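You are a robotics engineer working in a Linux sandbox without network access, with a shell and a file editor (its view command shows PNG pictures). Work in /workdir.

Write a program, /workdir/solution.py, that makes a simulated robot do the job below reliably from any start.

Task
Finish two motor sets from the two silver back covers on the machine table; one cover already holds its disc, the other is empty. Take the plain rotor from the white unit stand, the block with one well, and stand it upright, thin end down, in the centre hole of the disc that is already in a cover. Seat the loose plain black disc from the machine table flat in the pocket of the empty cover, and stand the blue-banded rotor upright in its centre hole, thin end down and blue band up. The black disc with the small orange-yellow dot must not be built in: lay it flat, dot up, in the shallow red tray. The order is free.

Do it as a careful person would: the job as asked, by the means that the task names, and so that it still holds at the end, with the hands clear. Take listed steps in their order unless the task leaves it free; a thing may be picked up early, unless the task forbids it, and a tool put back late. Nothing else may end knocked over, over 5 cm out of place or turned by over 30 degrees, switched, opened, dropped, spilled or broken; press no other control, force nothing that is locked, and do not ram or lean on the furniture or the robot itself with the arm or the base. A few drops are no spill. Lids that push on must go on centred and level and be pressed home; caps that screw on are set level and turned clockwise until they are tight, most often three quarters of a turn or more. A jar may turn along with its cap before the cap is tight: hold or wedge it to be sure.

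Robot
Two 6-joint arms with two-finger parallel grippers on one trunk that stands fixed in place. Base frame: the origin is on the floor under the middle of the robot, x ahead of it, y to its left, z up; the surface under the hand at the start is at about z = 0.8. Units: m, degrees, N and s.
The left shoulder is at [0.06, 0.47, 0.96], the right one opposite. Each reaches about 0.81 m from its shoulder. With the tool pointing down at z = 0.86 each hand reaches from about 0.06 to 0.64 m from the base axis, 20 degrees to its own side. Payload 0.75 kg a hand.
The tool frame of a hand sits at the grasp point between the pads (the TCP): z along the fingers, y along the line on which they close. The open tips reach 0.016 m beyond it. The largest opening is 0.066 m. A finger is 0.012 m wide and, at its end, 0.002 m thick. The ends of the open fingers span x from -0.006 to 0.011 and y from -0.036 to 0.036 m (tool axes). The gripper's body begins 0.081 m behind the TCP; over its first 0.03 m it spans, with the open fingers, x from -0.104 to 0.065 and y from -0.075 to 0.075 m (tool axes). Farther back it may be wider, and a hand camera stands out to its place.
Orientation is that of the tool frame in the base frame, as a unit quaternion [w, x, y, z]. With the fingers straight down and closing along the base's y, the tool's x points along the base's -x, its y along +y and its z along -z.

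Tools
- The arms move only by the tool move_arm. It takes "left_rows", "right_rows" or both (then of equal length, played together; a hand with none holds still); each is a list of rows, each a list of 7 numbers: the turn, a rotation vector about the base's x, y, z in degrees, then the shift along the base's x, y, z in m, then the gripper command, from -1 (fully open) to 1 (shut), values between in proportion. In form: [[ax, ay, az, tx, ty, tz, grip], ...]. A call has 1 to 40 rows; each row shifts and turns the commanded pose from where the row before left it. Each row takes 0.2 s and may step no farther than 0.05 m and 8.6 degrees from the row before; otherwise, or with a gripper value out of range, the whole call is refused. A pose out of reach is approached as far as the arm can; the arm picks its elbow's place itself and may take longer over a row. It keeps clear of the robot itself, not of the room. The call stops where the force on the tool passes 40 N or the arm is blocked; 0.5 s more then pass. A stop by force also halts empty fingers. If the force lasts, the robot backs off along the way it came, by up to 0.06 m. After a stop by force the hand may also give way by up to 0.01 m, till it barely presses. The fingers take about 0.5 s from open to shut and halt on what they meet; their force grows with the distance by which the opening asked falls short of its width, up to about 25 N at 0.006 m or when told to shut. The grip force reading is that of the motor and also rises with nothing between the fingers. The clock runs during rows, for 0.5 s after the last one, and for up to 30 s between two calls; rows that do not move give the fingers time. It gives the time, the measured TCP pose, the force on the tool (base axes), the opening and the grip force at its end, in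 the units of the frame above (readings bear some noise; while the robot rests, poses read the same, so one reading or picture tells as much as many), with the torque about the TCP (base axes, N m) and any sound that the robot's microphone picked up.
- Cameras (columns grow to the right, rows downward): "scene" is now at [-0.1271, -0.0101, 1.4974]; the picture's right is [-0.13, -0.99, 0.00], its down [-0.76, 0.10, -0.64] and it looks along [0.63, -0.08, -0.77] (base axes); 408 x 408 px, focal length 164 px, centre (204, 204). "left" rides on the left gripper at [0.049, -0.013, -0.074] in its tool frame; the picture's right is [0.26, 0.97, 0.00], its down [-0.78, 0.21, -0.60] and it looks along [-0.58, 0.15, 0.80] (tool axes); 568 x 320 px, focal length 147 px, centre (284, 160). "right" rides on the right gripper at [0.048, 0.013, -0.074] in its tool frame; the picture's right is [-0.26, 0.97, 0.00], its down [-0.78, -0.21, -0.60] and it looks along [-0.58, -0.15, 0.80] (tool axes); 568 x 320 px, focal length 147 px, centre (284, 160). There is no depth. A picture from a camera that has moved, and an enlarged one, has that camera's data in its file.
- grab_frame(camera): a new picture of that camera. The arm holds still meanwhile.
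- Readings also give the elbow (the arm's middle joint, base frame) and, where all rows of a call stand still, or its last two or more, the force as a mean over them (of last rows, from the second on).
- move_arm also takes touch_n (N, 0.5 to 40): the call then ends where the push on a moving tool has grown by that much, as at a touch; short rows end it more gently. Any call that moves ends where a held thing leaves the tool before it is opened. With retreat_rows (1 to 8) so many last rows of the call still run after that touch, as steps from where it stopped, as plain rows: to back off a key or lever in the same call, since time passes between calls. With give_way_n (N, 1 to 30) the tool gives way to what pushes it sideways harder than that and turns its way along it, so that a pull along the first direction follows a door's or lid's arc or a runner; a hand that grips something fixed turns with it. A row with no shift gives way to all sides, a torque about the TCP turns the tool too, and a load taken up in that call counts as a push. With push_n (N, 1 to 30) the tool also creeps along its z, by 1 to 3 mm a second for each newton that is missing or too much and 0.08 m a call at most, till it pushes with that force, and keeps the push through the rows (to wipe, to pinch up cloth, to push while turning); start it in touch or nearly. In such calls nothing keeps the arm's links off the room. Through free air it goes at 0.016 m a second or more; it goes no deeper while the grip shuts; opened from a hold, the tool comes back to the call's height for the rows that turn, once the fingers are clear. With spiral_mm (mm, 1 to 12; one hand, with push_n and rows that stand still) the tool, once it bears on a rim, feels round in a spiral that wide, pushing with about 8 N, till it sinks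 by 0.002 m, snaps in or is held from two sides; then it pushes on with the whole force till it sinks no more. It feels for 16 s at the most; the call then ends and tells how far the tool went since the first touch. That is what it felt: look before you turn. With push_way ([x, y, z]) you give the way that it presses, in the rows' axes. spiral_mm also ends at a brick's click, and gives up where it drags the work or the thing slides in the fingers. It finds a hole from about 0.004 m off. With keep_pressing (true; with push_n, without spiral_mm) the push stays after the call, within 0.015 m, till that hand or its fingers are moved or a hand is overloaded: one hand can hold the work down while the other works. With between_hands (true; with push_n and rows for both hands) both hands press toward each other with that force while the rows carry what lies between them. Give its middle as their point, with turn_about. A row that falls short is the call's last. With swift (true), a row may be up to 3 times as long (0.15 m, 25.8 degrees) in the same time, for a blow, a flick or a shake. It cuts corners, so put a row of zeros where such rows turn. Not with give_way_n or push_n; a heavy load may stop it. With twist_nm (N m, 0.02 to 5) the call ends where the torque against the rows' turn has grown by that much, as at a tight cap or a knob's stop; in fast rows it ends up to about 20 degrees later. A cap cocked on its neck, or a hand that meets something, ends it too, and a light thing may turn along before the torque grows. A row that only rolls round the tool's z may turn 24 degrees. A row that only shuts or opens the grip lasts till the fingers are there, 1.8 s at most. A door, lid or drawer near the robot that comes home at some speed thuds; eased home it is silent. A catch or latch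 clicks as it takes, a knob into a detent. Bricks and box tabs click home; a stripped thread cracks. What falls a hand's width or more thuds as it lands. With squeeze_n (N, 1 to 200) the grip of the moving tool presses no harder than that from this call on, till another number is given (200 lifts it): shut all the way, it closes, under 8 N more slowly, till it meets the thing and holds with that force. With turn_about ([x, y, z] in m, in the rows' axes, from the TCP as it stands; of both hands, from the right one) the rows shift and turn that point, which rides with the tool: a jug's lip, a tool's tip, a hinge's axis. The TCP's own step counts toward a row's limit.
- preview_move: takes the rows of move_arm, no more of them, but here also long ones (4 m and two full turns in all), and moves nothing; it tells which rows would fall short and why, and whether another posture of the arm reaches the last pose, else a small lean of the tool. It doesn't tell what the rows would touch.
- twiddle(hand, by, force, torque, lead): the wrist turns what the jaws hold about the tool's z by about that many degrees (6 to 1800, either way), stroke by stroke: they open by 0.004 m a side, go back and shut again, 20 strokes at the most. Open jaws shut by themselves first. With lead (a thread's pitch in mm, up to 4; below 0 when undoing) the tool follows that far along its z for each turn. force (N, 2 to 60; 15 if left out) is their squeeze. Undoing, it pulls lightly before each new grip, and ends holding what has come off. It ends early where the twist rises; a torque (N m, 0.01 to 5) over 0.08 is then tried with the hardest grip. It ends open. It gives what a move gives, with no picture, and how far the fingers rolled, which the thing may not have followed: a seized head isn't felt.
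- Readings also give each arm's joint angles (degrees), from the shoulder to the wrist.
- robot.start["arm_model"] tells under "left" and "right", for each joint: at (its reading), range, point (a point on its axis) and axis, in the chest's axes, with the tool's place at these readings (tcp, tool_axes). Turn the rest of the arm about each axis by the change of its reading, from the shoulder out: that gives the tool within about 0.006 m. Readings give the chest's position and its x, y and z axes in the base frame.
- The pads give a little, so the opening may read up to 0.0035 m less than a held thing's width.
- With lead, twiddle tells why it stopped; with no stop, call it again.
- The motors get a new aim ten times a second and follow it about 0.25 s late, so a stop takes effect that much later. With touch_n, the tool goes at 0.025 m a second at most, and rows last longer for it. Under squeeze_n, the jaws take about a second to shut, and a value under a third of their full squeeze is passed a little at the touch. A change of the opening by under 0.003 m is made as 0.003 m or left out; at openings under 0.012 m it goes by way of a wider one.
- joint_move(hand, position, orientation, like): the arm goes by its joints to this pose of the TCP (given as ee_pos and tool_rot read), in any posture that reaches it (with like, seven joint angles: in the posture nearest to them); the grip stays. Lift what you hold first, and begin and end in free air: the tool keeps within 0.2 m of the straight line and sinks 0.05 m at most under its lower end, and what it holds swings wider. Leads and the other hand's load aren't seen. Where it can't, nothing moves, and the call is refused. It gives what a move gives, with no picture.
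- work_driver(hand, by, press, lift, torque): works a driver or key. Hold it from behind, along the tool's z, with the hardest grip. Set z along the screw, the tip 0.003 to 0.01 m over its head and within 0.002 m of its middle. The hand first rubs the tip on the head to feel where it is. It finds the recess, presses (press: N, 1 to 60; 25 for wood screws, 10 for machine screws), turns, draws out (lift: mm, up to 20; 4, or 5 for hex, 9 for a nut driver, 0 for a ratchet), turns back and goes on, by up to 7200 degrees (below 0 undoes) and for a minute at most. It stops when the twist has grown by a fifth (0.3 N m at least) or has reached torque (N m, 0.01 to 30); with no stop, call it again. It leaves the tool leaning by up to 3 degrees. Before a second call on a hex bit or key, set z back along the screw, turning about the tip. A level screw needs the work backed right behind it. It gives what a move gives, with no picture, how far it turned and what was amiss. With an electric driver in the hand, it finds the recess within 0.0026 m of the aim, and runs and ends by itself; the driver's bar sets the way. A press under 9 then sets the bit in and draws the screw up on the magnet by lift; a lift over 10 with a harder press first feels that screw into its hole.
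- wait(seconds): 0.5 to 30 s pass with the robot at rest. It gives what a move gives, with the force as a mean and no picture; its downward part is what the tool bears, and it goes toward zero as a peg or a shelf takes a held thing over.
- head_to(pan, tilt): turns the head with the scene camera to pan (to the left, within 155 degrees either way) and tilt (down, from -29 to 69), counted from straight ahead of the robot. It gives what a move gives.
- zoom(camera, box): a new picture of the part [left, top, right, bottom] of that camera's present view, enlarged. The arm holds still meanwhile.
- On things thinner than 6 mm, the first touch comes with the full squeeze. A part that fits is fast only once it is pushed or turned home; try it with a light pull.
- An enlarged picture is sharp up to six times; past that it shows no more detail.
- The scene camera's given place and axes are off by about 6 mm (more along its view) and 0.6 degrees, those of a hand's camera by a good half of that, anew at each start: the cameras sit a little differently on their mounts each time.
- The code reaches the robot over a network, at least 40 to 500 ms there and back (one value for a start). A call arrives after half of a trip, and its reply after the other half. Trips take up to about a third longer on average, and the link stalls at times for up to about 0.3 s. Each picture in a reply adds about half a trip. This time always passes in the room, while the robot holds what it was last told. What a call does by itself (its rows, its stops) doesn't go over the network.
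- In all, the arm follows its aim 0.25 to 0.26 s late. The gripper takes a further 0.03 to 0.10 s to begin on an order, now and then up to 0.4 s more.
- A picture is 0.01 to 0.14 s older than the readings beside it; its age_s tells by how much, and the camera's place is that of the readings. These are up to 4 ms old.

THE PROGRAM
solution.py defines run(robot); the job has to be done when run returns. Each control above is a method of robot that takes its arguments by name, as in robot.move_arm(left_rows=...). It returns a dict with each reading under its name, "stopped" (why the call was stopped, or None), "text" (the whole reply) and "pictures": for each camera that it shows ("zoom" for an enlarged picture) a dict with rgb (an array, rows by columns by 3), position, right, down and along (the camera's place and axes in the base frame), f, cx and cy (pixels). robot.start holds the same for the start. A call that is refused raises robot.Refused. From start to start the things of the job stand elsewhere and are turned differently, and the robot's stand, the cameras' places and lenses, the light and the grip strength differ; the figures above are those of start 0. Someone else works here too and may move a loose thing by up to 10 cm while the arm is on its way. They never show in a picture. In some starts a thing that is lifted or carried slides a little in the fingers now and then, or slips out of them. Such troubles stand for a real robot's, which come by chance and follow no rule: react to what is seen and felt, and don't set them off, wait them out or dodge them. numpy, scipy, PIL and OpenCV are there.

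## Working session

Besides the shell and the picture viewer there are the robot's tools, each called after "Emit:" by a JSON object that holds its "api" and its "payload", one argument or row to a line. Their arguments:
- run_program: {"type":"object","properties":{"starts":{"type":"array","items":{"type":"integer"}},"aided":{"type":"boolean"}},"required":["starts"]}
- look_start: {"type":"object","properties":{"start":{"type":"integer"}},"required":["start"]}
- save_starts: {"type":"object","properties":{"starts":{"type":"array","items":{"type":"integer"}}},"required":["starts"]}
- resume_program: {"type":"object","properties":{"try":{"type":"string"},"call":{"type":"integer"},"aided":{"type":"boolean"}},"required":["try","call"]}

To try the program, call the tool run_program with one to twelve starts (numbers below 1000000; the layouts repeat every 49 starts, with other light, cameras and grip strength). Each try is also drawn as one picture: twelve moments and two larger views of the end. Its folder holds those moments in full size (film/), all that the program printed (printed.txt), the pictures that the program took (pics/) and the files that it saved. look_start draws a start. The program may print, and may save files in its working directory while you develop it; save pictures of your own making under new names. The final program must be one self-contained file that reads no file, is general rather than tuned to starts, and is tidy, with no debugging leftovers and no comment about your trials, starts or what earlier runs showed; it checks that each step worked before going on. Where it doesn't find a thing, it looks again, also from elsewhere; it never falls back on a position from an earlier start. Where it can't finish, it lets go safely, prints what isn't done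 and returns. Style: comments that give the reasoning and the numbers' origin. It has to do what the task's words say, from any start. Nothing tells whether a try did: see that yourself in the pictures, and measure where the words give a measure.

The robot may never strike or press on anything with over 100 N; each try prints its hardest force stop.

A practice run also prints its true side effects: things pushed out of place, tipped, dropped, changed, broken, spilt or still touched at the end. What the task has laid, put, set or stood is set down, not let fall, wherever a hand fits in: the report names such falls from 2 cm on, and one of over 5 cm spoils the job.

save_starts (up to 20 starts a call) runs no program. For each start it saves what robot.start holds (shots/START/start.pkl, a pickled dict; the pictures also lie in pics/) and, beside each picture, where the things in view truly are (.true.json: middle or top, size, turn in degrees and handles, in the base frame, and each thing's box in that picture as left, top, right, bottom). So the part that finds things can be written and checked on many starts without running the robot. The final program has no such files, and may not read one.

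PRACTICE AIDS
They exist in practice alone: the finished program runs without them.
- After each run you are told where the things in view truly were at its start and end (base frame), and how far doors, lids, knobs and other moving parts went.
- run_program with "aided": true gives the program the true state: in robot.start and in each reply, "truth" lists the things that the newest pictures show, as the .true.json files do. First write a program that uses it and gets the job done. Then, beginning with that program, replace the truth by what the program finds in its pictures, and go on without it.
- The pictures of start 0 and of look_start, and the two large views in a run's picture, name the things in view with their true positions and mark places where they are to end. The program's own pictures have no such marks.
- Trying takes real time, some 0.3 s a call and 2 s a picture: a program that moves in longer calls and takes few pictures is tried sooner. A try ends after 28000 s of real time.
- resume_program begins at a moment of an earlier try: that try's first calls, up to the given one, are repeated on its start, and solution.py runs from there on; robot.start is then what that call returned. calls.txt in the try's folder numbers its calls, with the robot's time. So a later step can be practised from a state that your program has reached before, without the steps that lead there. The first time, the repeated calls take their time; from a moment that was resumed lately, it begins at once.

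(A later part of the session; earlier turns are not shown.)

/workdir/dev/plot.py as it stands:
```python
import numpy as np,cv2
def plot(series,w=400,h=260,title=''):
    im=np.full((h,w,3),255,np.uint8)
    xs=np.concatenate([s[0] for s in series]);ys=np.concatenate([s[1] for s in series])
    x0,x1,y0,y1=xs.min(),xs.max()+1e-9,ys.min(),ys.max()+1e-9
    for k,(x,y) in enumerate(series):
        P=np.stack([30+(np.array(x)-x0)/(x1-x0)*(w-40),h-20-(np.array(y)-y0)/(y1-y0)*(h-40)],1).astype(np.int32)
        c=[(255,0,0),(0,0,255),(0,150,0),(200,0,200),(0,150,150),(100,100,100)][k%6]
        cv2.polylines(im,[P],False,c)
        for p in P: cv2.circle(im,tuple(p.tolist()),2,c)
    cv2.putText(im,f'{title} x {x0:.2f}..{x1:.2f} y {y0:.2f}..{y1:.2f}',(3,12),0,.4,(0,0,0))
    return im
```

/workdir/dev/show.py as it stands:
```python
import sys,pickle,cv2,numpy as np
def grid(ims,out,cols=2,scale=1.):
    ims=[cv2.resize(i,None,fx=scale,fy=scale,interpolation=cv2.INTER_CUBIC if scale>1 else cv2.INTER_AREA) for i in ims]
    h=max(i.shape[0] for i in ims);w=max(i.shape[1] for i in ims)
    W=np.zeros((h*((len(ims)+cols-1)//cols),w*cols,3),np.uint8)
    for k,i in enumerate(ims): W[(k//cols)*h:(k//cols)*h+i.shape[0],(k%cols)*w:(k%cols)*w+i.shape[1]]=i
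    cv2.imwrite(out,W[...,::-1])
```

Emit:
{"api": "run_program", "payload": {
  "starts": [5,3]
}}

```text
start 5: the program ran to its end; ended at 136 s after 134 calls; force stops 0; side effects: none; picture: runs/008_start5/film.png
truly, at the start (base frame, m): rotor middle [0.527, 0.015, 0.912], turned -90.0 degrees; inertia disc bore top [0.465, 0.18, 0.798], turned -102.0 degrees; inertia disc middle [0.352, -0.256, 0.804], turned -44.0 degrees; back cover pocket top [0.52, -0.155, 0.813], turned 84.0 degrees; blue banded rotor middle [0.505, -0.302, 0.82], turned -90.0 degrees; inertia disc bore top [0.352, -0.256, 0.785], turned 139.0 degrees; test disc middle [0.419, -0.114, 0.806], turned -130.0 degrees; red reject tray top [0.72, -0.264, 0.803], turned 16.0 degrees; back cover middle [0.52, -0.155, 0.812], turned 86.0 degrees; top drawer middle [0.486, 0.576, 0.637], slid to 0.0 (shut 0.0, open 0.34); white unit stand middle [0.527, 0.015, 0.834], turned -90.0 degrees
truly, at the end (base frame, m): rotor middle [0.527, 0.015, 0.912], turned -90.0 degrees; inertia disc bore top [0.465, 0.18, 0.798], turned -102.0 degrees; inertia disc middle [0.352, -0.256, 0.804], turned -44.0 degrees; back cover pocket top [0.52, -0.155, 0.813], turned 84.0 degrees; blue banded rotor middle [0.505, -0.302, 0.82], turned -90.0 degrees; inertia disc bore top [0.352, -0.256, 0.785], turned 139.0 degrees; test disc middle [0.419, -0.114, 0.806], turned -130.0 degrees; back cover middle [0.52, -0.155, 0.812], turned 86.0 degrees; white unit stand middle [0.527, 0.015, 0.834], turned -90.0 degrees; green rack middle [0.645, -0.04, 0.811], turned -90.0 degrees; bench scale middle [0.46, -0.5, 0.809], turned -90.0 degrees; red reject tray middle [0.72, -0.264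, 0.815], turned 16.0 degrees; inertia disc middle [0.465, 0.18, 0.817], turned -90.0 degrees; back cover middle [0.465, 0.18, 0.812], turned -90.0 degrees; red emergency stop middle [0.665, 0.145, 0.858], slid to 0.0 (shut 0.0, open 0.008); arbor press ram middle [0.71, -0.5, 1.123], slid to 0.0 (shut 0.0, open 0.039)
truly, parts that move: top drawer slides from 0 (shut) to 340 (open) mm: 0 at the start, 0 to 0 on the way, 0 at the end; red emergency stop slides from 0 (shut) to 8 (open) mm: 0 at the start, 0 to 0 on the way, 0 at the end; arbor press ram slides from 0 (shut) to 39 (open) mm: 0 at the start, 0 to 0 on the way, 0 at the end

start 3: the program ran to its end; ended at 158 s after 134 calls; force stops 0; side effects: none; picture: runs/008_start3/film.png
truly, at the start (base frame, m): rotor middle [0.477, 0.015, 0.912], turned -90.0 degrees; inertia disc bore top [0.415, 0.18, 0.798], turned -102.0 degrees; inertia disc middle [0.307, -0.188, 0.804], turned 151.0 degrees; back cover pocket top [0.446, -0.104, 0.813], turned -78.0 degrees; blue banded rotor middle [0.455, -0.302, 0.82], turned -90.0 degrees; inertia disc bore top [0.307, -0.188, 0.785], turned -26.0 degrees; test disc middle [0.305, 0.024, 0.806], turned 13.0 degrees; red reject tray top [0.646, -0.343, 0.803], turned 179.0 degrees; bench scale middle [0.41, -0.5, 0.809], turned -90.0 degrees; arbor press ram middle [0.66, -0.5, 1.123], slid to 0.0 (shut 0.0, open 0.039); bench scale tare button middle [0.324, -0.555, 0.819], slid to -0.0 (shut 0.0, open 0.002); back cover middle [0.446, -0.104, 0.812], turned -76.0 degrees; red reject tray middle [0.646, -0.343, 0.815], turned 179.0 degrees; arbor press lever middle [0.666, -0.545, 1.228], turned to -0.0 degrees (shut 0.0,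 open 90.0); top drawer middle [0.436, 0.576, 0.637], slid to 0.0 (shut 0.0, open 0.34); white unit stand middle [0.477, 0.015, 0.834], turned -90.0 degrees
truly, at the end (base frame, m): rotor middle [0.477, 0.015, 0.912], turned -90.0 degrees; inertia disc bore top [0.415, 0.18, 0.798], turned -102.0 degrees; inertia disc middle [0.307, -0.188, 0.804], turned 151.0 degrees; back cover pocket top [0.446, -0.104, 0.813], turned -78.0 degrees; blue banded rotor middle [0.455, -0.302, 0.82], turned -90.0 degrees; inertia disc bore top [0.307, -0.188, 0.785], turned -26.0 degrees; test disc middle [0.305, 0.024, 0.806], turned 13.0 degrees; red reject tray top [0.646, -0.343, 0.803], turned 179.0 degrees; back cover middle [0.446, -0.104, 0.812], turned -76.0 degrees; white unit stand middle [0.477, 0.015, 0.834], turned -90.0 degrees; green rack middle [0.595, -0.04, 0.811], turned -90.0 degrees; red reject tray middle [0.646, -0.343, 0.815], turned 179.0 degrees; bench scale middle [0.41, -0.5, 0.809], turned -90.0 degrees; inertia disc middle [0.415, 0.18, 0.817], turned -90.0 degrees; back cover middle [0.415, 0.18, 0.812], turned -90.0 degrees; red emergency stop middle [0.615, 0.145, 0.858], slid to 0.0 (shut 0.0, open 0.008)
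truly, parts that move: arbor press ram slides from 0 (shut) to 39 (open) mm: 0 at the start, 0 to 0 on the way, 0 at the end; bench scale tare button slides from 0 (shut) to 2 (open) mm: -0 at the start, -0 to -0 on the way, -0 at the end; arbor press lever turns from 0 (shut) to 90 (open) degrees: -0 at the start, -0 to -0 on the way, -0 at the end; top drawer slides from 0 (shut) to 340 (open) mm: 0 at the start, 0 to 0 on the way, 0 at the end; gauge measure button slides from 0 (shut) to 4 (open) mm: -0 at the start, -0 to -0 on the way, -0 at the end; red emergency stop slides from 0 (shut) to 8 (open) mm: 0 at the start, 0 to 0 on the way, 0 at the end
```

```bash
cd /workdir/dev; python3 -c "
from show import *
from plot import *
import glob
L=[pickle.load(open(f,'rb'))['log'] for f in sorted(glob.glob('../runs/008*/data.pkl'))]
a=[];b=[]
for j in range(6):
    S=[];T=[]
    for l in L:
        x=np.degrees([e[1][j] for e in l if e[0]==j]);q=np.degrees([e[3][j] for e in l if e[0]==j]);t=np.array([e[4][j] for e in l if e[0]==j])
        S.append((x-x[-1],x-q));T.append((x-q,t))
    a.append(plot(S,title=f'j{j} cmd-q'));b.append(plot(T,title=f'j{j} tau'))
grid(a+b,'/tmp/a.png',3)
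"
```

```text
(no output)
```

View /tmp/a.png

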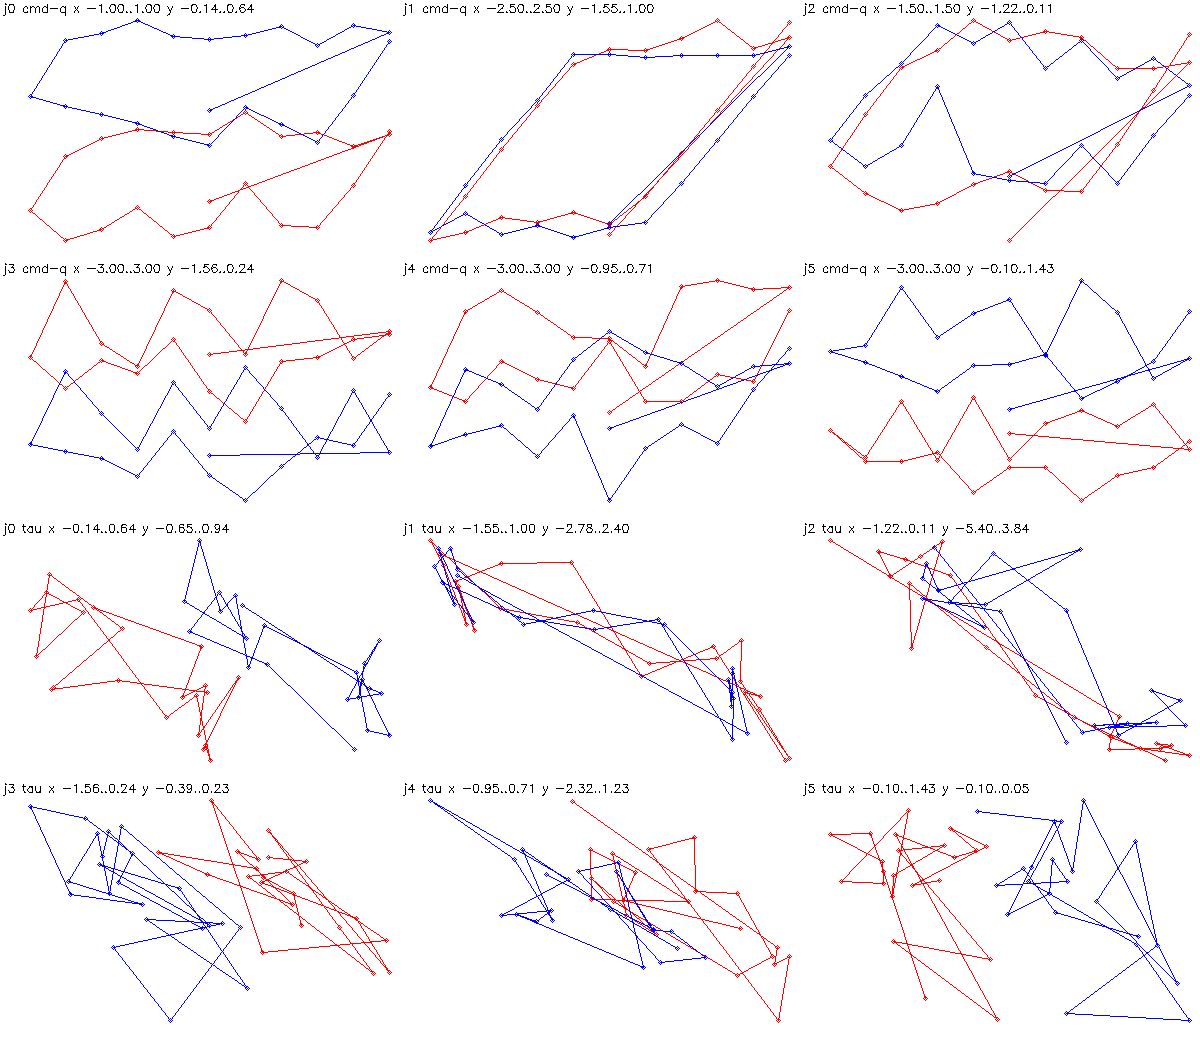

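```bash
mkdir -p /workdir/dev/parts; cd /workdir/dev/parts; cat > 10_geometry.py <<'E'
import itertools

import cv2
import numpy as np
from scipy.spatial.transform import Rotation

MM = 0.001
DEG = np.pi / 180
UP = np.array([0.0, 0.0, 1.0])
TABLE_Z = 0.8           # as the task gives it; the filter refines it


class Trouble(Exception):
    """A step did not come out as it should; the text says what was seen."""


# ---------------------------------------------------------------- geometry

def rot(vector):
    """Rotation matrix of a rotation vector."""
    return cv2.Rodrigues(np.asarray(vector, float))[0]


def rotvec(matrix):
    """Rotation vector of a rotation matrix (the direct form is exact for small turns)."""
    cos = (np.trace(matrix) - 1) / 2
    if cos < -0.9:
        return Rotation.from_matrix(matrix).as_rotvec()
    skew = (matrix - matrix.T)[[2, 0, 1], [1, 2, 0]] / 2
    sin = np.linalg.norm(skew)
    return skew * (np.arctan2(sin, cos) / sin if sin > 1e-9 else 1.0)


def unit(v):
    return np.asarray(v, float) / np.linalg.norm(v, axis=-1, keepdims=True)


def frame(place=(0, 0, 0), axes=None):
    pose = np.eye(4)
    pose[:3, 3] = place
    if axes is not None:
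        pose[:3, :3] = axes
    return pose


def inverse(pose):
    return frame(-pose[:3, :3].T @ pose[:3, 3], pose[:3, :3].T)


def apply(pose, points):
    return np.asarray(points) @ pose[:3, :3].T + pose[:3, 3]


def nudged(pose, twist):
    """The pose shifted by twist[:3] and turned about its own origin by twist[3:]."""
    return frame(pose[:3, 3] + twist[:3], rot(twist[3:]) @ pose[:3, :3])


def shifted(pose, shift):
    return frame(pose[:3, 3] + shift, pose[:3, :3])


def twist_between(start, end):
    return np.r_[end[:3, 3] - start[:3, 3], rotvec(end[:3, :3] @ start[:3, :3].T)]


def attitude(heading, lean):
    """Tool axes with the fingers leaning from straight down toward a heading, the jaws level.

    With a positive lean the hand's camera is on the low side and looks under what is held.
    """
    return rot(heading * UP) @ rot([0, -lean, 0]) @ np.diag([-1.0, 1.0, -1.0])


def bearing(v):
    return np.arctan2(v[1], v[0])


def tilt_of(pose):
    return np.arccos(np.clip(pose[2, 2], -1, 1))


def circle(count):
    """Level unit vectors all round."""
    angles = np.arange(count) * 2 * np.pi / count
    return np.stack([np.cos(angles), np.sin(angles), 0 * angles], 1)


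class Chain:
    """One arm's kinematics in the base frame, from the model that the robot reports."""

    JOINTS = [0, 1, 3, 4, 5, 6]     # the third of the seven readings is a fixed joint

    def __init__(self, start, side):
        model = start["arm_model"][side]
        chest = np.array(start["chest position"])
        self.at = np.radians(model["at"])[self.JOINTS]
        self.points = np.array(model["point"])[self.JOINTS] + chest
        self.axes = unit(np.array(model["axis"])[self.JOINTS])
        left, _, right = np.linalg.svd(np.array(model["tool_axes"]).T)
        self.tool = frame(np.array(model["tcp"]) + chest, left @ right)
        self.shoulder = self.points[1]
        self.range = np.radians(model["range"])[self.JOINTS]
        # Plans keep off the joint stops, off the stretched elbow (straight at 11 degrees) and
        # off the straight wrist, where the robot's own solver would flip the forearm.
        self.roomy = self.range + np.array([4, -4]) * DEG
        self.roomy[2, 0] = 24 * DEG
        self.roomy[3] = -140 * DEG, 140 * DEG
        self.roomy[4, 0] = 16 * DEG

    def forward(self, joints):
        """Tool pose, and the place and direction of each joint's axis."""
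        turn, shift = np.eye(3), np.zeros(3)
        points, axes = np.empty((6, 3)), np.empty((6, 3))
        for i in range(6):
            points[i], axes[i] = turn @ self.points[i] + shift, turn @ self.axes[i]
            turn = turn @ rot(self.axes[i] * (joints[i] - self.at[i]))
            shift = points[i] - turn @ self.points[i]
        return frame(shift, turn) @ self.tool, points, axes

    def pose(self, joints):
        return self.forward(joints)[0]

    def jacobian(self, joints):
        pose, points, axes = self.forward(joints)
        return pose, np.vstack([np.cross(axes, pose[:3, 3] - points).T, axes.T])

    def solve(self, goal, seed, limits):
        """Joint angles near the seed that reach the goal, and how far they miss it (m)."""
        weight = np.array([1, 1, 1, 0.2, 0.2, 0.2])     # 0.2 m from the wrist to the TCP
        joints, last = np.clip(seed, *limits.T), np.inf
        for count in range(40):
            pose, jacobian = self.jacobian(joints)
            error = twist_between(pose, goal) * weight
            miss = np.linalg.norm(error)
            if miss < 2e-5 or (count > 8 and miss > 0.97 * last):
                break
            last, jacobian = miss, jacobian * weight[:, None]
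            step = np.linalg.solve(jacobian.T @ jacobian + 2e-5 * np.eye(6), jacobian.T @ error)
            joints = np.clip(joints + step / max(1, np.abs(step).max() / 0.5), *limits.T)
        return joints, miss


E
cat > 20_pictures.py <<'E'
# ---------------------------------------------------------------- pictures

# What an edge of an outline looks like. The first three have a sign: the named quantity grows
# along the edge's normal. Polished steel mirrors its surroundings, so its edges have none.
BRIGHTER, BLUER, REDDER, ANY_EDGE = range(4)


def sample(image, pixels):
    """Bilinear samples at an (n, m, 2) array of pixels."""
    pixels = pixels.astype(np.float32)
    return cv2.remap(image, pixels[..., 0], pixels[..., 1], cv2.INTER_LINEAR)


class View:
    """A picture with its camera's data; for a hand's camera also the arm's state."""

    def __init__(self, picture, camera):
        self.rgb, self.f, self.camera = picture["rgb"], picture["f"], camera
        self.centre = np.array([picture["cx"], picture["cy"]]) - 0.5    # as an array index
        self.size = np.array(self.rgb.shape[1::-1])
        left, _, right = np.linalg.svd(np.stack([picture[k] for k in ("right", "down", "along")], 1))
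        self.read_pose = frame(picture["position"], left @ right)
        self.joints = self.opening = None
        self.hidden = np.zeros(self.rgb.shape[:2], np.uint8)    # where the fingers are
        self._gradients, self._fields = {}, {}

    def project(self, points):
        return self.centre + self.f * points[..., :2] / np.maximum(points[..., 2:], 1e-3)

    def pixel_rates(self, points, origin):
        """How the pixels of points move with a twist of their body about origin: (n, 2, 6)."""
        rates = np.zeros((len(points), 2, 3))
        rates[:, 0, 0] = rates[:, 1, 1] = 1
        rates[:, :, 2] = -points[:, :2] / points[:, 2:]
        rates *= (self.f / points[:, 2])[:, None, None]
        return np.concatenate([rates, np.cross((points - origin)[:, None], rates)], 2)

    def shows(self, pixels, border=3):
        inside = ((pixels > border) & (pixels < self.size - 1 - border)).all(-1)
        u, v = np.clip(np.rint(pixels), 0, self.size - 1).astype(int).T
        return inside & (self.hidden[v, u] == 0)

    def gradients(self, blur):
        """Gradients (along u, along v) of brightness, blueness and redness.

        The picture is scaled to a fixed level first, so that thresholds hold in any light.
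        """
        if blur not in self._gradients:
            rgb = self.rgb.astype(np.float32)
            rgb *= 150 / max(np.percentile(rgb[::4, ::4].mean(2), 80), 60)
            red, green, blue = cv2.split(cv2.GaussianBlur(rgb, (0, 0), blur))
            layers = cv2.merge([(red + green + blue) / 3, blue - red, red - green])
            self._gradients[blur] = [cv2.Sobel(layers, cv2.CV_32F, *way, scale=blur / 8)
                                     for way in ((1, 0), (0, 1))]
        return self._gradients[blur]

    def field(self, look, blur):
        """Edge directions as two layers, of length near 1 on clear edges and near 0 on grain."""
        if (look, blur) not in self._fields:
            du, dv = self.gradients(blur)
            if look == ANY_EDGE:    # the doubled angle takes the sign away
                size = (du ** 2 + dv ** 2).sum(2) + 3.0 ** 2
                layers = (du ** 2 - dv ** 2).sum(2) / size, 2 * (du * dv).sum(2) / size
            else:
                du, dv = du[..., look], dv[..., look]
                size = np.sqrt(du ** 2 + dv ** 2 + 5.0 ** 2)
                layers = du / size, dv / size
            self._fields[look, blur] = layers
        return self._fields[look, blur]

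    def score_shifts(self, pixels, normals, looks, reach, blur, stride):
        """How well an outline lies on edges (1: all of it) at each shift up to reach pixels."""
        steps = int(np.ceil(reach / stride))
        pad = steps * stride
        total = np.zeros((2 * steps + 1, 2 * steps + 1), np.float32)
        doubled = np.stack([normals[:, 0] ** 2 - normals[:, 1] ** 2, 2 * normals.prod(1)], 1)
        weights = np.where((looks == ANY_EDGE)[:, None], doubled, normals).astype(np.float32)
        centres = np.rint(pixels).astype(int)
        first = np.maximum(0, -((centres - pad) // stride))     # clip the window to the picture
        last = np.minimum(2 * steps, (self.size - 1 - centres + pad) // stride) + 1
        low, high = centres - pad + first * stride, centres - pad + (last - 1) * stride + 1
        for look, weight, a, b, c, d in zip(looks, weights, first, last, low, high):
            for layer, factor in zip(self.field(look, blur), weight):
                total[a[1]:b[1], a[0]:b[0]] += factor * layer[c[1]:d[1]:stride, c[0]:d[0]:stride]
        offsets = np.arange(-pad, pad + 1, stride)
        return total / len(pixels), np.stack(np.meshgrid(offsets, offsets), -1)

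    def find_edges(self, pixels, normals, looks, reach):
        """Distance along each normal to the best edge within reach, and whether there is one."""
        steps = np.arange(-reach, reach + 0.1, 0.5)
        line = pixels[:, None] + normals[:, None] * steps[:, None]
        du, dv = (sample(layers, line) for layers in self.gradients(1.0))
        nu, nv = normals[:, 0, None, None], normals[:, 1, None, None]
        across, along = du * nu + dv * nv, du * nv - dv * nu
        rows, layer, signless = np.arange(len(pixels)), np.minimum(looks, 2), looks == ANY_EDGE
        across, along = (np.where(signless[:, None], np.linalg.norm(g, axis=2), g[rows, :, layer])
                         for g in (across, along))
        middle = across[:, 1:-1]
        peak = ((middle >= across[:, :-2]) & (middle >= across[:, 2:]) & (middle > 3.5)
                & (np.abs(along[:, 1:-1]) < 0.4 * middle + 1))
        # Reflections inside steel are often stronger than its outline, so strength counts
        # little there and nearness decides.
        merit = np.where(signless[:, None], np.minimum(middle, 10), np.minimum(middle, 30))
        best = (peak * merit / (1 + (steps[1:-1] / reach) ** 2)).argmax(1)
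        a, b, c = (across[rows, best + k] for k in range(3))
        fraction = np.clip((a - c) / np.minimum(2 * (a - 2 * b + c), -1e-6), -0.5, 0.5)
        return steps[best + 1] + 0.5 * fraction, peak[rows, best]


E
cat > 30_shapes.py <<'E'
# ---------------------------------------------------------------- shapes
# The parts' sizes were measured on enlarged pictures. An outline is a table with one row per
# edge point: place (3), tangent (3), direction in which the look grows (3), look (1).

def edge_rows(points, tangents, outward, look):
    rows = np.empty((len(points), 10))
    rows[:, :3], rows[:, 3:6], rows[:, 6:9], rows[:, 9] = points, tangents, outward, look
    return rows


def ring(radius, height, count, look, sign=1):
    outward = circle(count)
    return edge_rows(radius * outward + height * UP, np.cross(UP, outward), sign * outward, look)


def segment(start, end, count, outward, look):
    start, end = np.asarray(start, float), np.asarray(end, float)
    points = start + (np.arange(count)[:, None] + 0.5) / count * (end - start)
    return edge_rows(points, unit(end - start), outward, look)


def facing(rows, eye):
    """Which rows of an upright wall's edge lie on the side toward the eye."""
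    return ((eye - rows[:, :3])[:, :2] * rows[:, 6:8]).sum(1) > 0


def wall_outline(rim, depth, eye):
    """Outline of an upright body from its top rim: the near side shows the foot instead."""
    rim = rim.copy()
    rim[facing(rim, eye), 2] -= depth
    return rim


def prism_rim(corners, height, spacing, look, sign=1):
    """Rim along the corners of a convex polygon, given counterclockwise."""
    corners = np.c_[corners, np.full(len(corners), height)]
    return np.vstack([segment(a, b, max(1, round(np.linalg.norm(b - a) / spacing)),
                              sign * unit(np.cross(b - a, UP)), look)
                      for a, b in zip(corners, np.roll(corners, -1, 0))])


def rectangle(half_x, half_y):
    return np.array([[half_x, half_y], [-half_x, half_y], [-half_x, -half_y], [half_x, -half_y]])


def behind(cylinders, points, eye):
    """Which points are hidden from the eye by coaxial cylinders (bottom, top, radius)."""
    ray = eye - points + 1e-9
    a, b = (ray[:, :2] ** 2).sum(1), (ray[:, :2] * points[:, :2]).sum(1)
    hidden = np.zeros(len(points), bool)
    for bottom, top, radius in cylinders:
        slack = 0.2 * MM        # so that a body does not hide its own outline
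        square = b ** 2 - a * ((points[:, :2] ** 2).sum(1) - (radius - slack) ** 2)
        root = np.sqrt(np.maximum(square, 0))
        ends = (np.array([[bottom + slack], [top - slack]]) - points[:, 2]) / ray[:, 2]
        enter = np.maximum(np.maximum((-b - root) / a, ends.min(0)), 0)
        hidden |= (square > 0) & (enter < np.minimum(np.minimum((root - b) / a, ends.max(0)), 1))
    return hidden


class Disc:
    """Black disc with a bright hub. Its origin is the middle of its top face."""

    RADIUS, THICKNESS, HUB = 29.5 * MM, 9 * MM, 9 * MM
    cylinders = [(-THICKNESS, 0, RADIUS)]

    @classmethod
    def outline(cls, eye):
        return np.vstack([wall_outline(ring(cls.RADIUS, 0, 64, BRIGHTER), cls.THICKNESS, eye),
                          ring(cls.HUB, 0, 32, BRIGHTER, -1)])


class SeatedDisc(Disc):
    """In a pocket the rim borders on a dark gap, which leaves the hub as the sure edge."""

    @classmethod
    def outline(cls, eye):
        return ring(cls.HUB, 0, 64, BRIGHTER, -1)


class Cover:
    """Square cover with cut corners, a round boss and a pocket. Origin: the middle of its foot."""

    HALF, CORNER, PLATE, BOSS, TOP = 40 * MM, 29 * MM, 22 * MM, 37.5 * MM, 24 * MM
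    FLOOR, POCKET, MOUTH = 13 * MM, 31.5 * MM, 33 * MM
    cylinders = []

    @classmethod
    def shell(cls, eye):
        """The edges that show with or without a disc."""
        pair = np.array([[cls.HALF, cls.CORNER], [cls.CORNER, cls.HALF]])
        corners = np.vstack([pair @ rot(k * np.pi / 2 * UP)[:2, :2].T for k in range(4)])
        rim = prism_rim(corners, cls.PLATE, 7 * MM, ANY_EDGE)
        return np.vstack([wall_outline(rim, cls.PLATE, eye), rim[facing(rim, eye)],
                          ring(cls.MOUTH, cls.TOP, 32, ANY_EDGE)])

    @classmethod
    def outline(cls, eye):
        """The bearing on the pocket's floor is matt: hole, light ring, dark seal, light ring."""
        rings = np.vstack([ring(radius * MM, cls.FLOOR, 24, BRIGHTER, sign)
                           for radius, sign in ((7.0, 1), (9.3, -1), (12.1, 1))])
        at_mouth = rings[:, :3] + (eye - rings[:, :3]) * (cls.TOP - cls.FLOOR) / (eye[2] - cls.FLOOR)
        return np.vstack([cls.shell(eye), rings[np.hypot(*at_mouth[:, :2].T) < cls.POCKET]])


class FilledCover(Cover):
    outline = Cover.shell


class Rotor:
    """Stepped steel shaft. Origin: the middle of its thick body; z points from the thin end."""

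    FOOT, RADIUS = -67 * MM, 20 * MM
    cylinders = (np.array([(0, 24, 6), (24, 30, 8.5), (30, 36, 12), (36, 98, 20), (98, 104, 11),
                           (104, 160, 9.5)]) * MM + [FOOT, FOOT, 0])

    @classmethod
    def outline(cls, eye):
        distance = np.hypot(eye[0], eye[1])
        toward = np.array([eye[0], eye[1], 0]) / distance
        rows = []
        for (bottom, top, radius), count in zip(cls.cylinders, (12, 2, 2, 18, 1, 12)):
            for side in (-1, 1):    # the two lines where the sight grazes this step
                outward = rot(side * np.arccos(min(radius / distance, 1)) * UP) @ toward
                rows.append(segment(radius * outward + (bottom + MM) * UP,
                                    radius * outward + (top - MM) * UP, count, outward, ANY_EDGE))
        # Rims: the chamfered foot, two steps, the body's ends and seam, the chamfered top.
        for height, radius, count in ((0, 5, 16), (24, 8.5, 12), (30, 12, 12), (36, 20, 32),
                                      (67, 20, 24), (98, 20, 32), (160, 8.5, 12)):
            rows.append(ring(radius * MM, cls.FOOT + height * MM, count, ANY_EDGE))
        return np.vstack(rows)


class BlueRotor(Rotor):
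    BAND = Rotor.FOOT + 108 * MM, Rotor.FOOT + 118.5 * MM

    @classmethod
    def outline(cls, eye):
        rows = [super().outline(eye)]
        for height, inward in zip(cls.BAND, (UP, -UP)):
            rows.append(ring(9.6 * MM, height, 24, BLUER))
            rows[-1][:, 6:9] = inward
        return np.vstack(rows)


class Stand:
    """White block with the well in its middle. Origin: the middle of its foot."""

    HALF, TOP = 55 * MM, 68 * MM
    WELL = 36 * MM      # the rotor's body rests on the top, so this much of it is in the well
    cylinders = []

    @classmethod
    def outline(cls, eye):
        rim = prism_rim(rectangle(cls.HALF, cls.HALF), cls.TOP, 7 * MM, BRIGHTER, -1)
        rim[:, 6:9] *= -1
        near = facing(rim, eye)
        rim[near, 2], rim[:, 9] = 0, ANY_EDGE
        return rim


class Tray:
    """Shallow red tray. Origin: the middle of its foot."""

    HALF, TOP, FLOOR, WALL = np.array([80, 75]) * MM, 30 * MM, 3 * MM, 4 * MM
    cylinders = []

    @classmethod
    def outline(cls, eye):
        rows = wall_outline(prism_rim(rectangle(*cls.HALF), cls.TOP, 8 * MM, REDDER), cls.TOP, eye)
        rows[:, 6:9] *= -1
        return rows[(np.abs(rows[:, :2]) < cls.HALF - 10 * MM).any(1)]     # corners are round


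E
cat > 40_belief.py <<'E'
# ---------------------------------------------------------------- what is known, and how well

class Belief:
    """A Kalman filter over named blocks of small corrections."""

    def __init__(self):
        self.mean, self.cov, self.blocks = np.zeros(0), np.zeros((0, 0)), {}

    def reset(self, key, sigma):
        """Make a block zero, with this spread and no tie to the others."""
        if key not in self.blocks:
            self.blocks[key] = np.arange(len(sigma)) + len(self.mean)
            self.mean, self.cov = np.pad(self.mean, (0, len(sigma))), np.pad(self.cov, (0, len(sigma)))
        self.fade(key, 0, sigma)

    def fade(self, key, keep, sigma):
        """Keep this share of a block; the rest becomes unknown again, with spread sigma."""
        index = self.blocks[key]
        self.mean[index] *= keep
        self.cov[index] *= keep
        self.cov[:, index] *= keep
        self.loosen(key, np.sqrt(1 - keep ** 2) * np.asarray(sigma))

    def loosen(self, key, sigma):
        index = self.blocks[key]
        self.cov[index, index] += np.square(sigma)

    def __getitem__(self, key):
        return self.mean[self.blocks[key]]

    def linearise(self, pose_of, keys):
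        """A pose that depends on these blocks, and the Jacobian of its twist."""
        pose, jacobian = pose_of(), np.zeros((6, len(self.mean)))
        for i in np.concatenate([self.blocks[key] for key in keys]):
            self.mean[i] += 1e-5
            jacobian[:, i] = twist_between(pose, pose_of()) / 1e-5
            self.mean[i] -= 1e-5
        return pose, jacobian

    def update(self, pose_of, keys, fit):
        """Take in a fitted outline. Iterated, because the arms' errors reach several degrees."""
        before = self.mean.copy()
        for _ in range(3):
            pose, jacobian = self.linearise(pose_of, keys)
            rows = fit.rows @ jacobian
            news = fit.values - fit.rows @ twist_between(fit.pose, pose) + rows @ (self.mean - before)
            gain = np.linalg.solve(rows @ self.cov @ rows.T + np.eye(len(rows)), rows @ self.cov).T
            self.mean = before + gain @ news
        keep = np.eye(len(self.mean)) - gain @ rows
        self.cov = keep @ self.cov @ keep.T + gain @ gain.T


class Fit:
    """An outline laid on a picture's edges, starting from a pose in the camera's frame.

    outline_at(pose) gives the rows that show; prior and spread are the expected pose and the
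    covariance of its twist. Afterwards rows @ twist = values is what the edges say, in units
    of their own uncertainty, and support is the share of the outline that lies on an edge.
    """

    EDGE_NOISE = 0.8    # px; more than the grain gives, as neighbouring errors go together

    def __init__(self, view, outline_at, pose, prior, spread):
        self.support, self.count, self.pose = 0.0, 0, pose
        weight = np.linalg.inv(spread + 1e-12 * np.eye(6))
        for reach in (5, 3.5, 2.5, 2, 2):
            points, pixels, normals, looks = in_picture(view, outline_at(self.pose), self.pose)
            if len(points) < 12:
                return
            offset, found = view.find_edges(pixels, normals, looks, reach)
            rates = np.einsum("nk,nkj->nj", normals, view.pixel_rates(points, self.pose[:3, 3]))
            away, step = twist_between(prior, self.pose), np.zeros(6)
            for _ in range(4):      # Cauchy weights leave out edges that belong to other things
                trust = found / (1 + ((offset - rates @ step) / (0.3 * reach)) ** 2)
                weighted = rates.T * trust / self.EDGE_NOISE ** 2
                step = np.linalg.solve(weighted @ rates + weight, weighted @ offset - weight @ away)
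            self.pose, offset = nudged(self.pose, step), offset - rates @ step
        on_edge = found & (np.abs(offset) < 1.0 + 0.15 * MM * view.f / self.pose[2, 3])
        self.support, self.count = on_edge.mean(), int(on_edge.sum())
        away = twist_between(prior, self.pose)
        self.surprise = np.sqrt(away @ weight @ away)
        # Errors that all points share: the model's own (0.1 mm, 0.3 degrees, 0.3 % in size,
        # which reads as distance), the picture's centre and the blur's bias (0.25 px each).
        shared = np.c_[rates * np.repeat([0.1 * MM, 0.3 * DEG], 3), rates[:, :3] @ self.pose[:3, 3] * 0.003,
                       0.25 * normals, np.where(looks == ANY_EDGE, 0, 0.25)]
        noise = np.diag(self.EDGE_NOISE ** 2 / np.maximum(trust, 1e-6)) + shared @ shared.T
        white = np.linalg.solve(np.linalg.cholesky(noise), np.c_[rates, offset])
        basis, self.rows = np.linalg.qr(white[:, :6])
        self.values = basis.T @ white[:, 6]


def in_picture(view, rows, pose):
    """Camera points, pixels, pixel normals and looks of those rows that the picture shows."""
    points = apply(pose, rows[:, :3])
    pixels = view.project(points)
    along, outward = (view.project(points + 1e-4 * rows[:, k:k + 3] @ pose[:3, :3].T) - pixels
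                      for k in (3, 6))
    normals = unit(along[:, ::-1] * [1, -1] + 1e-12)
    normals *= np.where((normals * outward).sum(1) < 0, -1, 1)[:, None]
    shown = view.shows(pixels) & (points[:, 2] > 0.02)
    return points[shown], pixels[shown], normals[shown], rows[shown, 9].astype(int)


def search(view, outline_at, pose, spread, tries=80):
    """Where the outline lies best, as (score, pose) with the best first.

    All shifts in the picture that the spread allows are scored; what the spread leaves open
    besides (distance, tilt) is drawn at random, as often as it changes the outline's shape.
    """
    points = in_picture(view, outline_at(pose), pose)[0]
    if len(points) < 12:
        return []
    rates = view.pixel_rates(points, pose[:3, 3])
    mean_rate = rates.mean(0)
    shift_cov = mean_rate @ spread @ mean_rate.T + np.eye(2)
    by_shift = spread @ mean_rate.T @ np.linalg.inv(shift_cov)
    rest = spread - by_shift @ mean_rate @ spread
    values, vectors = np.linalg.eigh(rest)
    root = vectors * np.sqrt(np.maximum(values, 0))
    change = np.sqrt(((rates @ root) ** 2).sum() / len(points))     # px
    blur = 2.0 if view.f / pose[2, 3] > 2000 else 1.2               # finer than 0.5 mm a pixel?
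    reach = min(3.5 * np.sqrt(np.linalg.eigvalsh(shift_cov)[1]) + 2, 160)
    draws = np.random.default_rng(0).normal(size=(int(np.clip(4 * change ** 2, 1, tries)), 6))
    draws[0] = 0
    found = []
    for draw in draws:
        guess = nudged(pose, root @ draw)
        _, pixels, normals, looks = in_picture(view, outline_at(guess), guess)
        if len(pixels) < 0.6 * len(points):
            continue
        scores, shifts = view.score_shifts(pixels, normals, looks, reach, blur, round(blur))
        scores -= 0.004 * ((shifts @ np.linalg.inv(shift_cov)) * shifts).sum(-1)    # prefer the near
        best = np.unravel_index(scores.argmax(), scores.shape)
        found.append((scores[best], nudged(guess, by_shift @ shifts[best])))
    return sorted(found, key=lambda entry: -entry[0])


def best_fit(view, outline_at, pose, spread):
    """The best supported fit among the search's best guesses, or None."""
    fits = [Fit(view, outline_at, guess, pose, spread)
            for _, guess in search(view, outline_at, pose, spread)[:6]]
    fits = [fit for fit in fits if fit.count >= 12]
    return max(fits, key=lambda fit: fit.support - 0.004 * fit.surprise ** 2, default=None)


E
cd ..; cat > fing.py <<'E'
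import glob,pickle,numpy as np
exec(''.join(open(f).read() for f in sorted(glob.glob('parts/[1-4]*.py'))))
from scipy.optimize import least_squares
from show import grid
np.set_printoptions(suppress=True,linewidth=200,precision=2)
def tool(r,s):
    q=r[s+'_tool_rot'];return frame(r[s+'_ee_pos'],Rotation.from_quat([*q[1:],q[0]]).as_matrix())
DD=pickle.load(open('../runs/006_start6/data.pkl','rb'));D=DD['data'];S=DD['start']
mount=inverse(tool(S,'right'))@View(S['pictures']['right'],'right').read_pose
print(mount[:3,3]*1e3)
# lines: (start,end) in mm, y measured outward from the pad
def lines(x):
    return [((x[0],x[1],15.),(x[2],x[3],-5.),(1,0,0)),      # camera side edge
            ((x[4],0+x[5],x[6]),(x[7],x[5],x[8]),(0,0,1)),      # tip edge
            ((x[9],x[10],14.),(x[11],x[12],-6.),(-1,0,0))]   # far edge
def outl(x,w,sides=(1,-1)):
    rows=[]
    for s in sides:
        for k,(a,b,o) in enumerate(lines(x)):
            a,b=[np.array([p[0],s*(p[1]+w*500),p[2]])*MM for p in (a,b)]
            o=np.array(o,float)
            if k==1:o=np.array([0,-s*.5,1.])
            if k==2:o=np.array([-1,-s*.5,0.])
            rows.append(segment(a,b,10 if k!=1 else 6,o,BRIGHTER))
    return np.vstack(rows)
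x=np.array([5.8,1,9.5,8,5,0,15.5,-2.5,15.5,-3.4,0,-8.8,0.])
views=[(View(D[k]['zs'][0],'right'),D[k]['w']) for k in ('grip-1','grip-0.2','grip0.5')]
T=inverse(mount);tw=np.zeros(6);ims=[]
for v,w in views:
    im=(255*(v.rgb/255.)**.55).astype(np.uint8);im=cv2.resize(im,None,fx=2,fy=2)
    for p in in_picture(v,outl(x,w),T)[1]: cv2.circle(im,tuple((p*2+.5).astype(int).tolist()),2,(255,0,0),-1)
    ims.append(im[100:560])
grid(ims,'/tmp/a.png',1)
E
python3 fing.py
```

```text
[ 48.87  12.95 -74.18]
```

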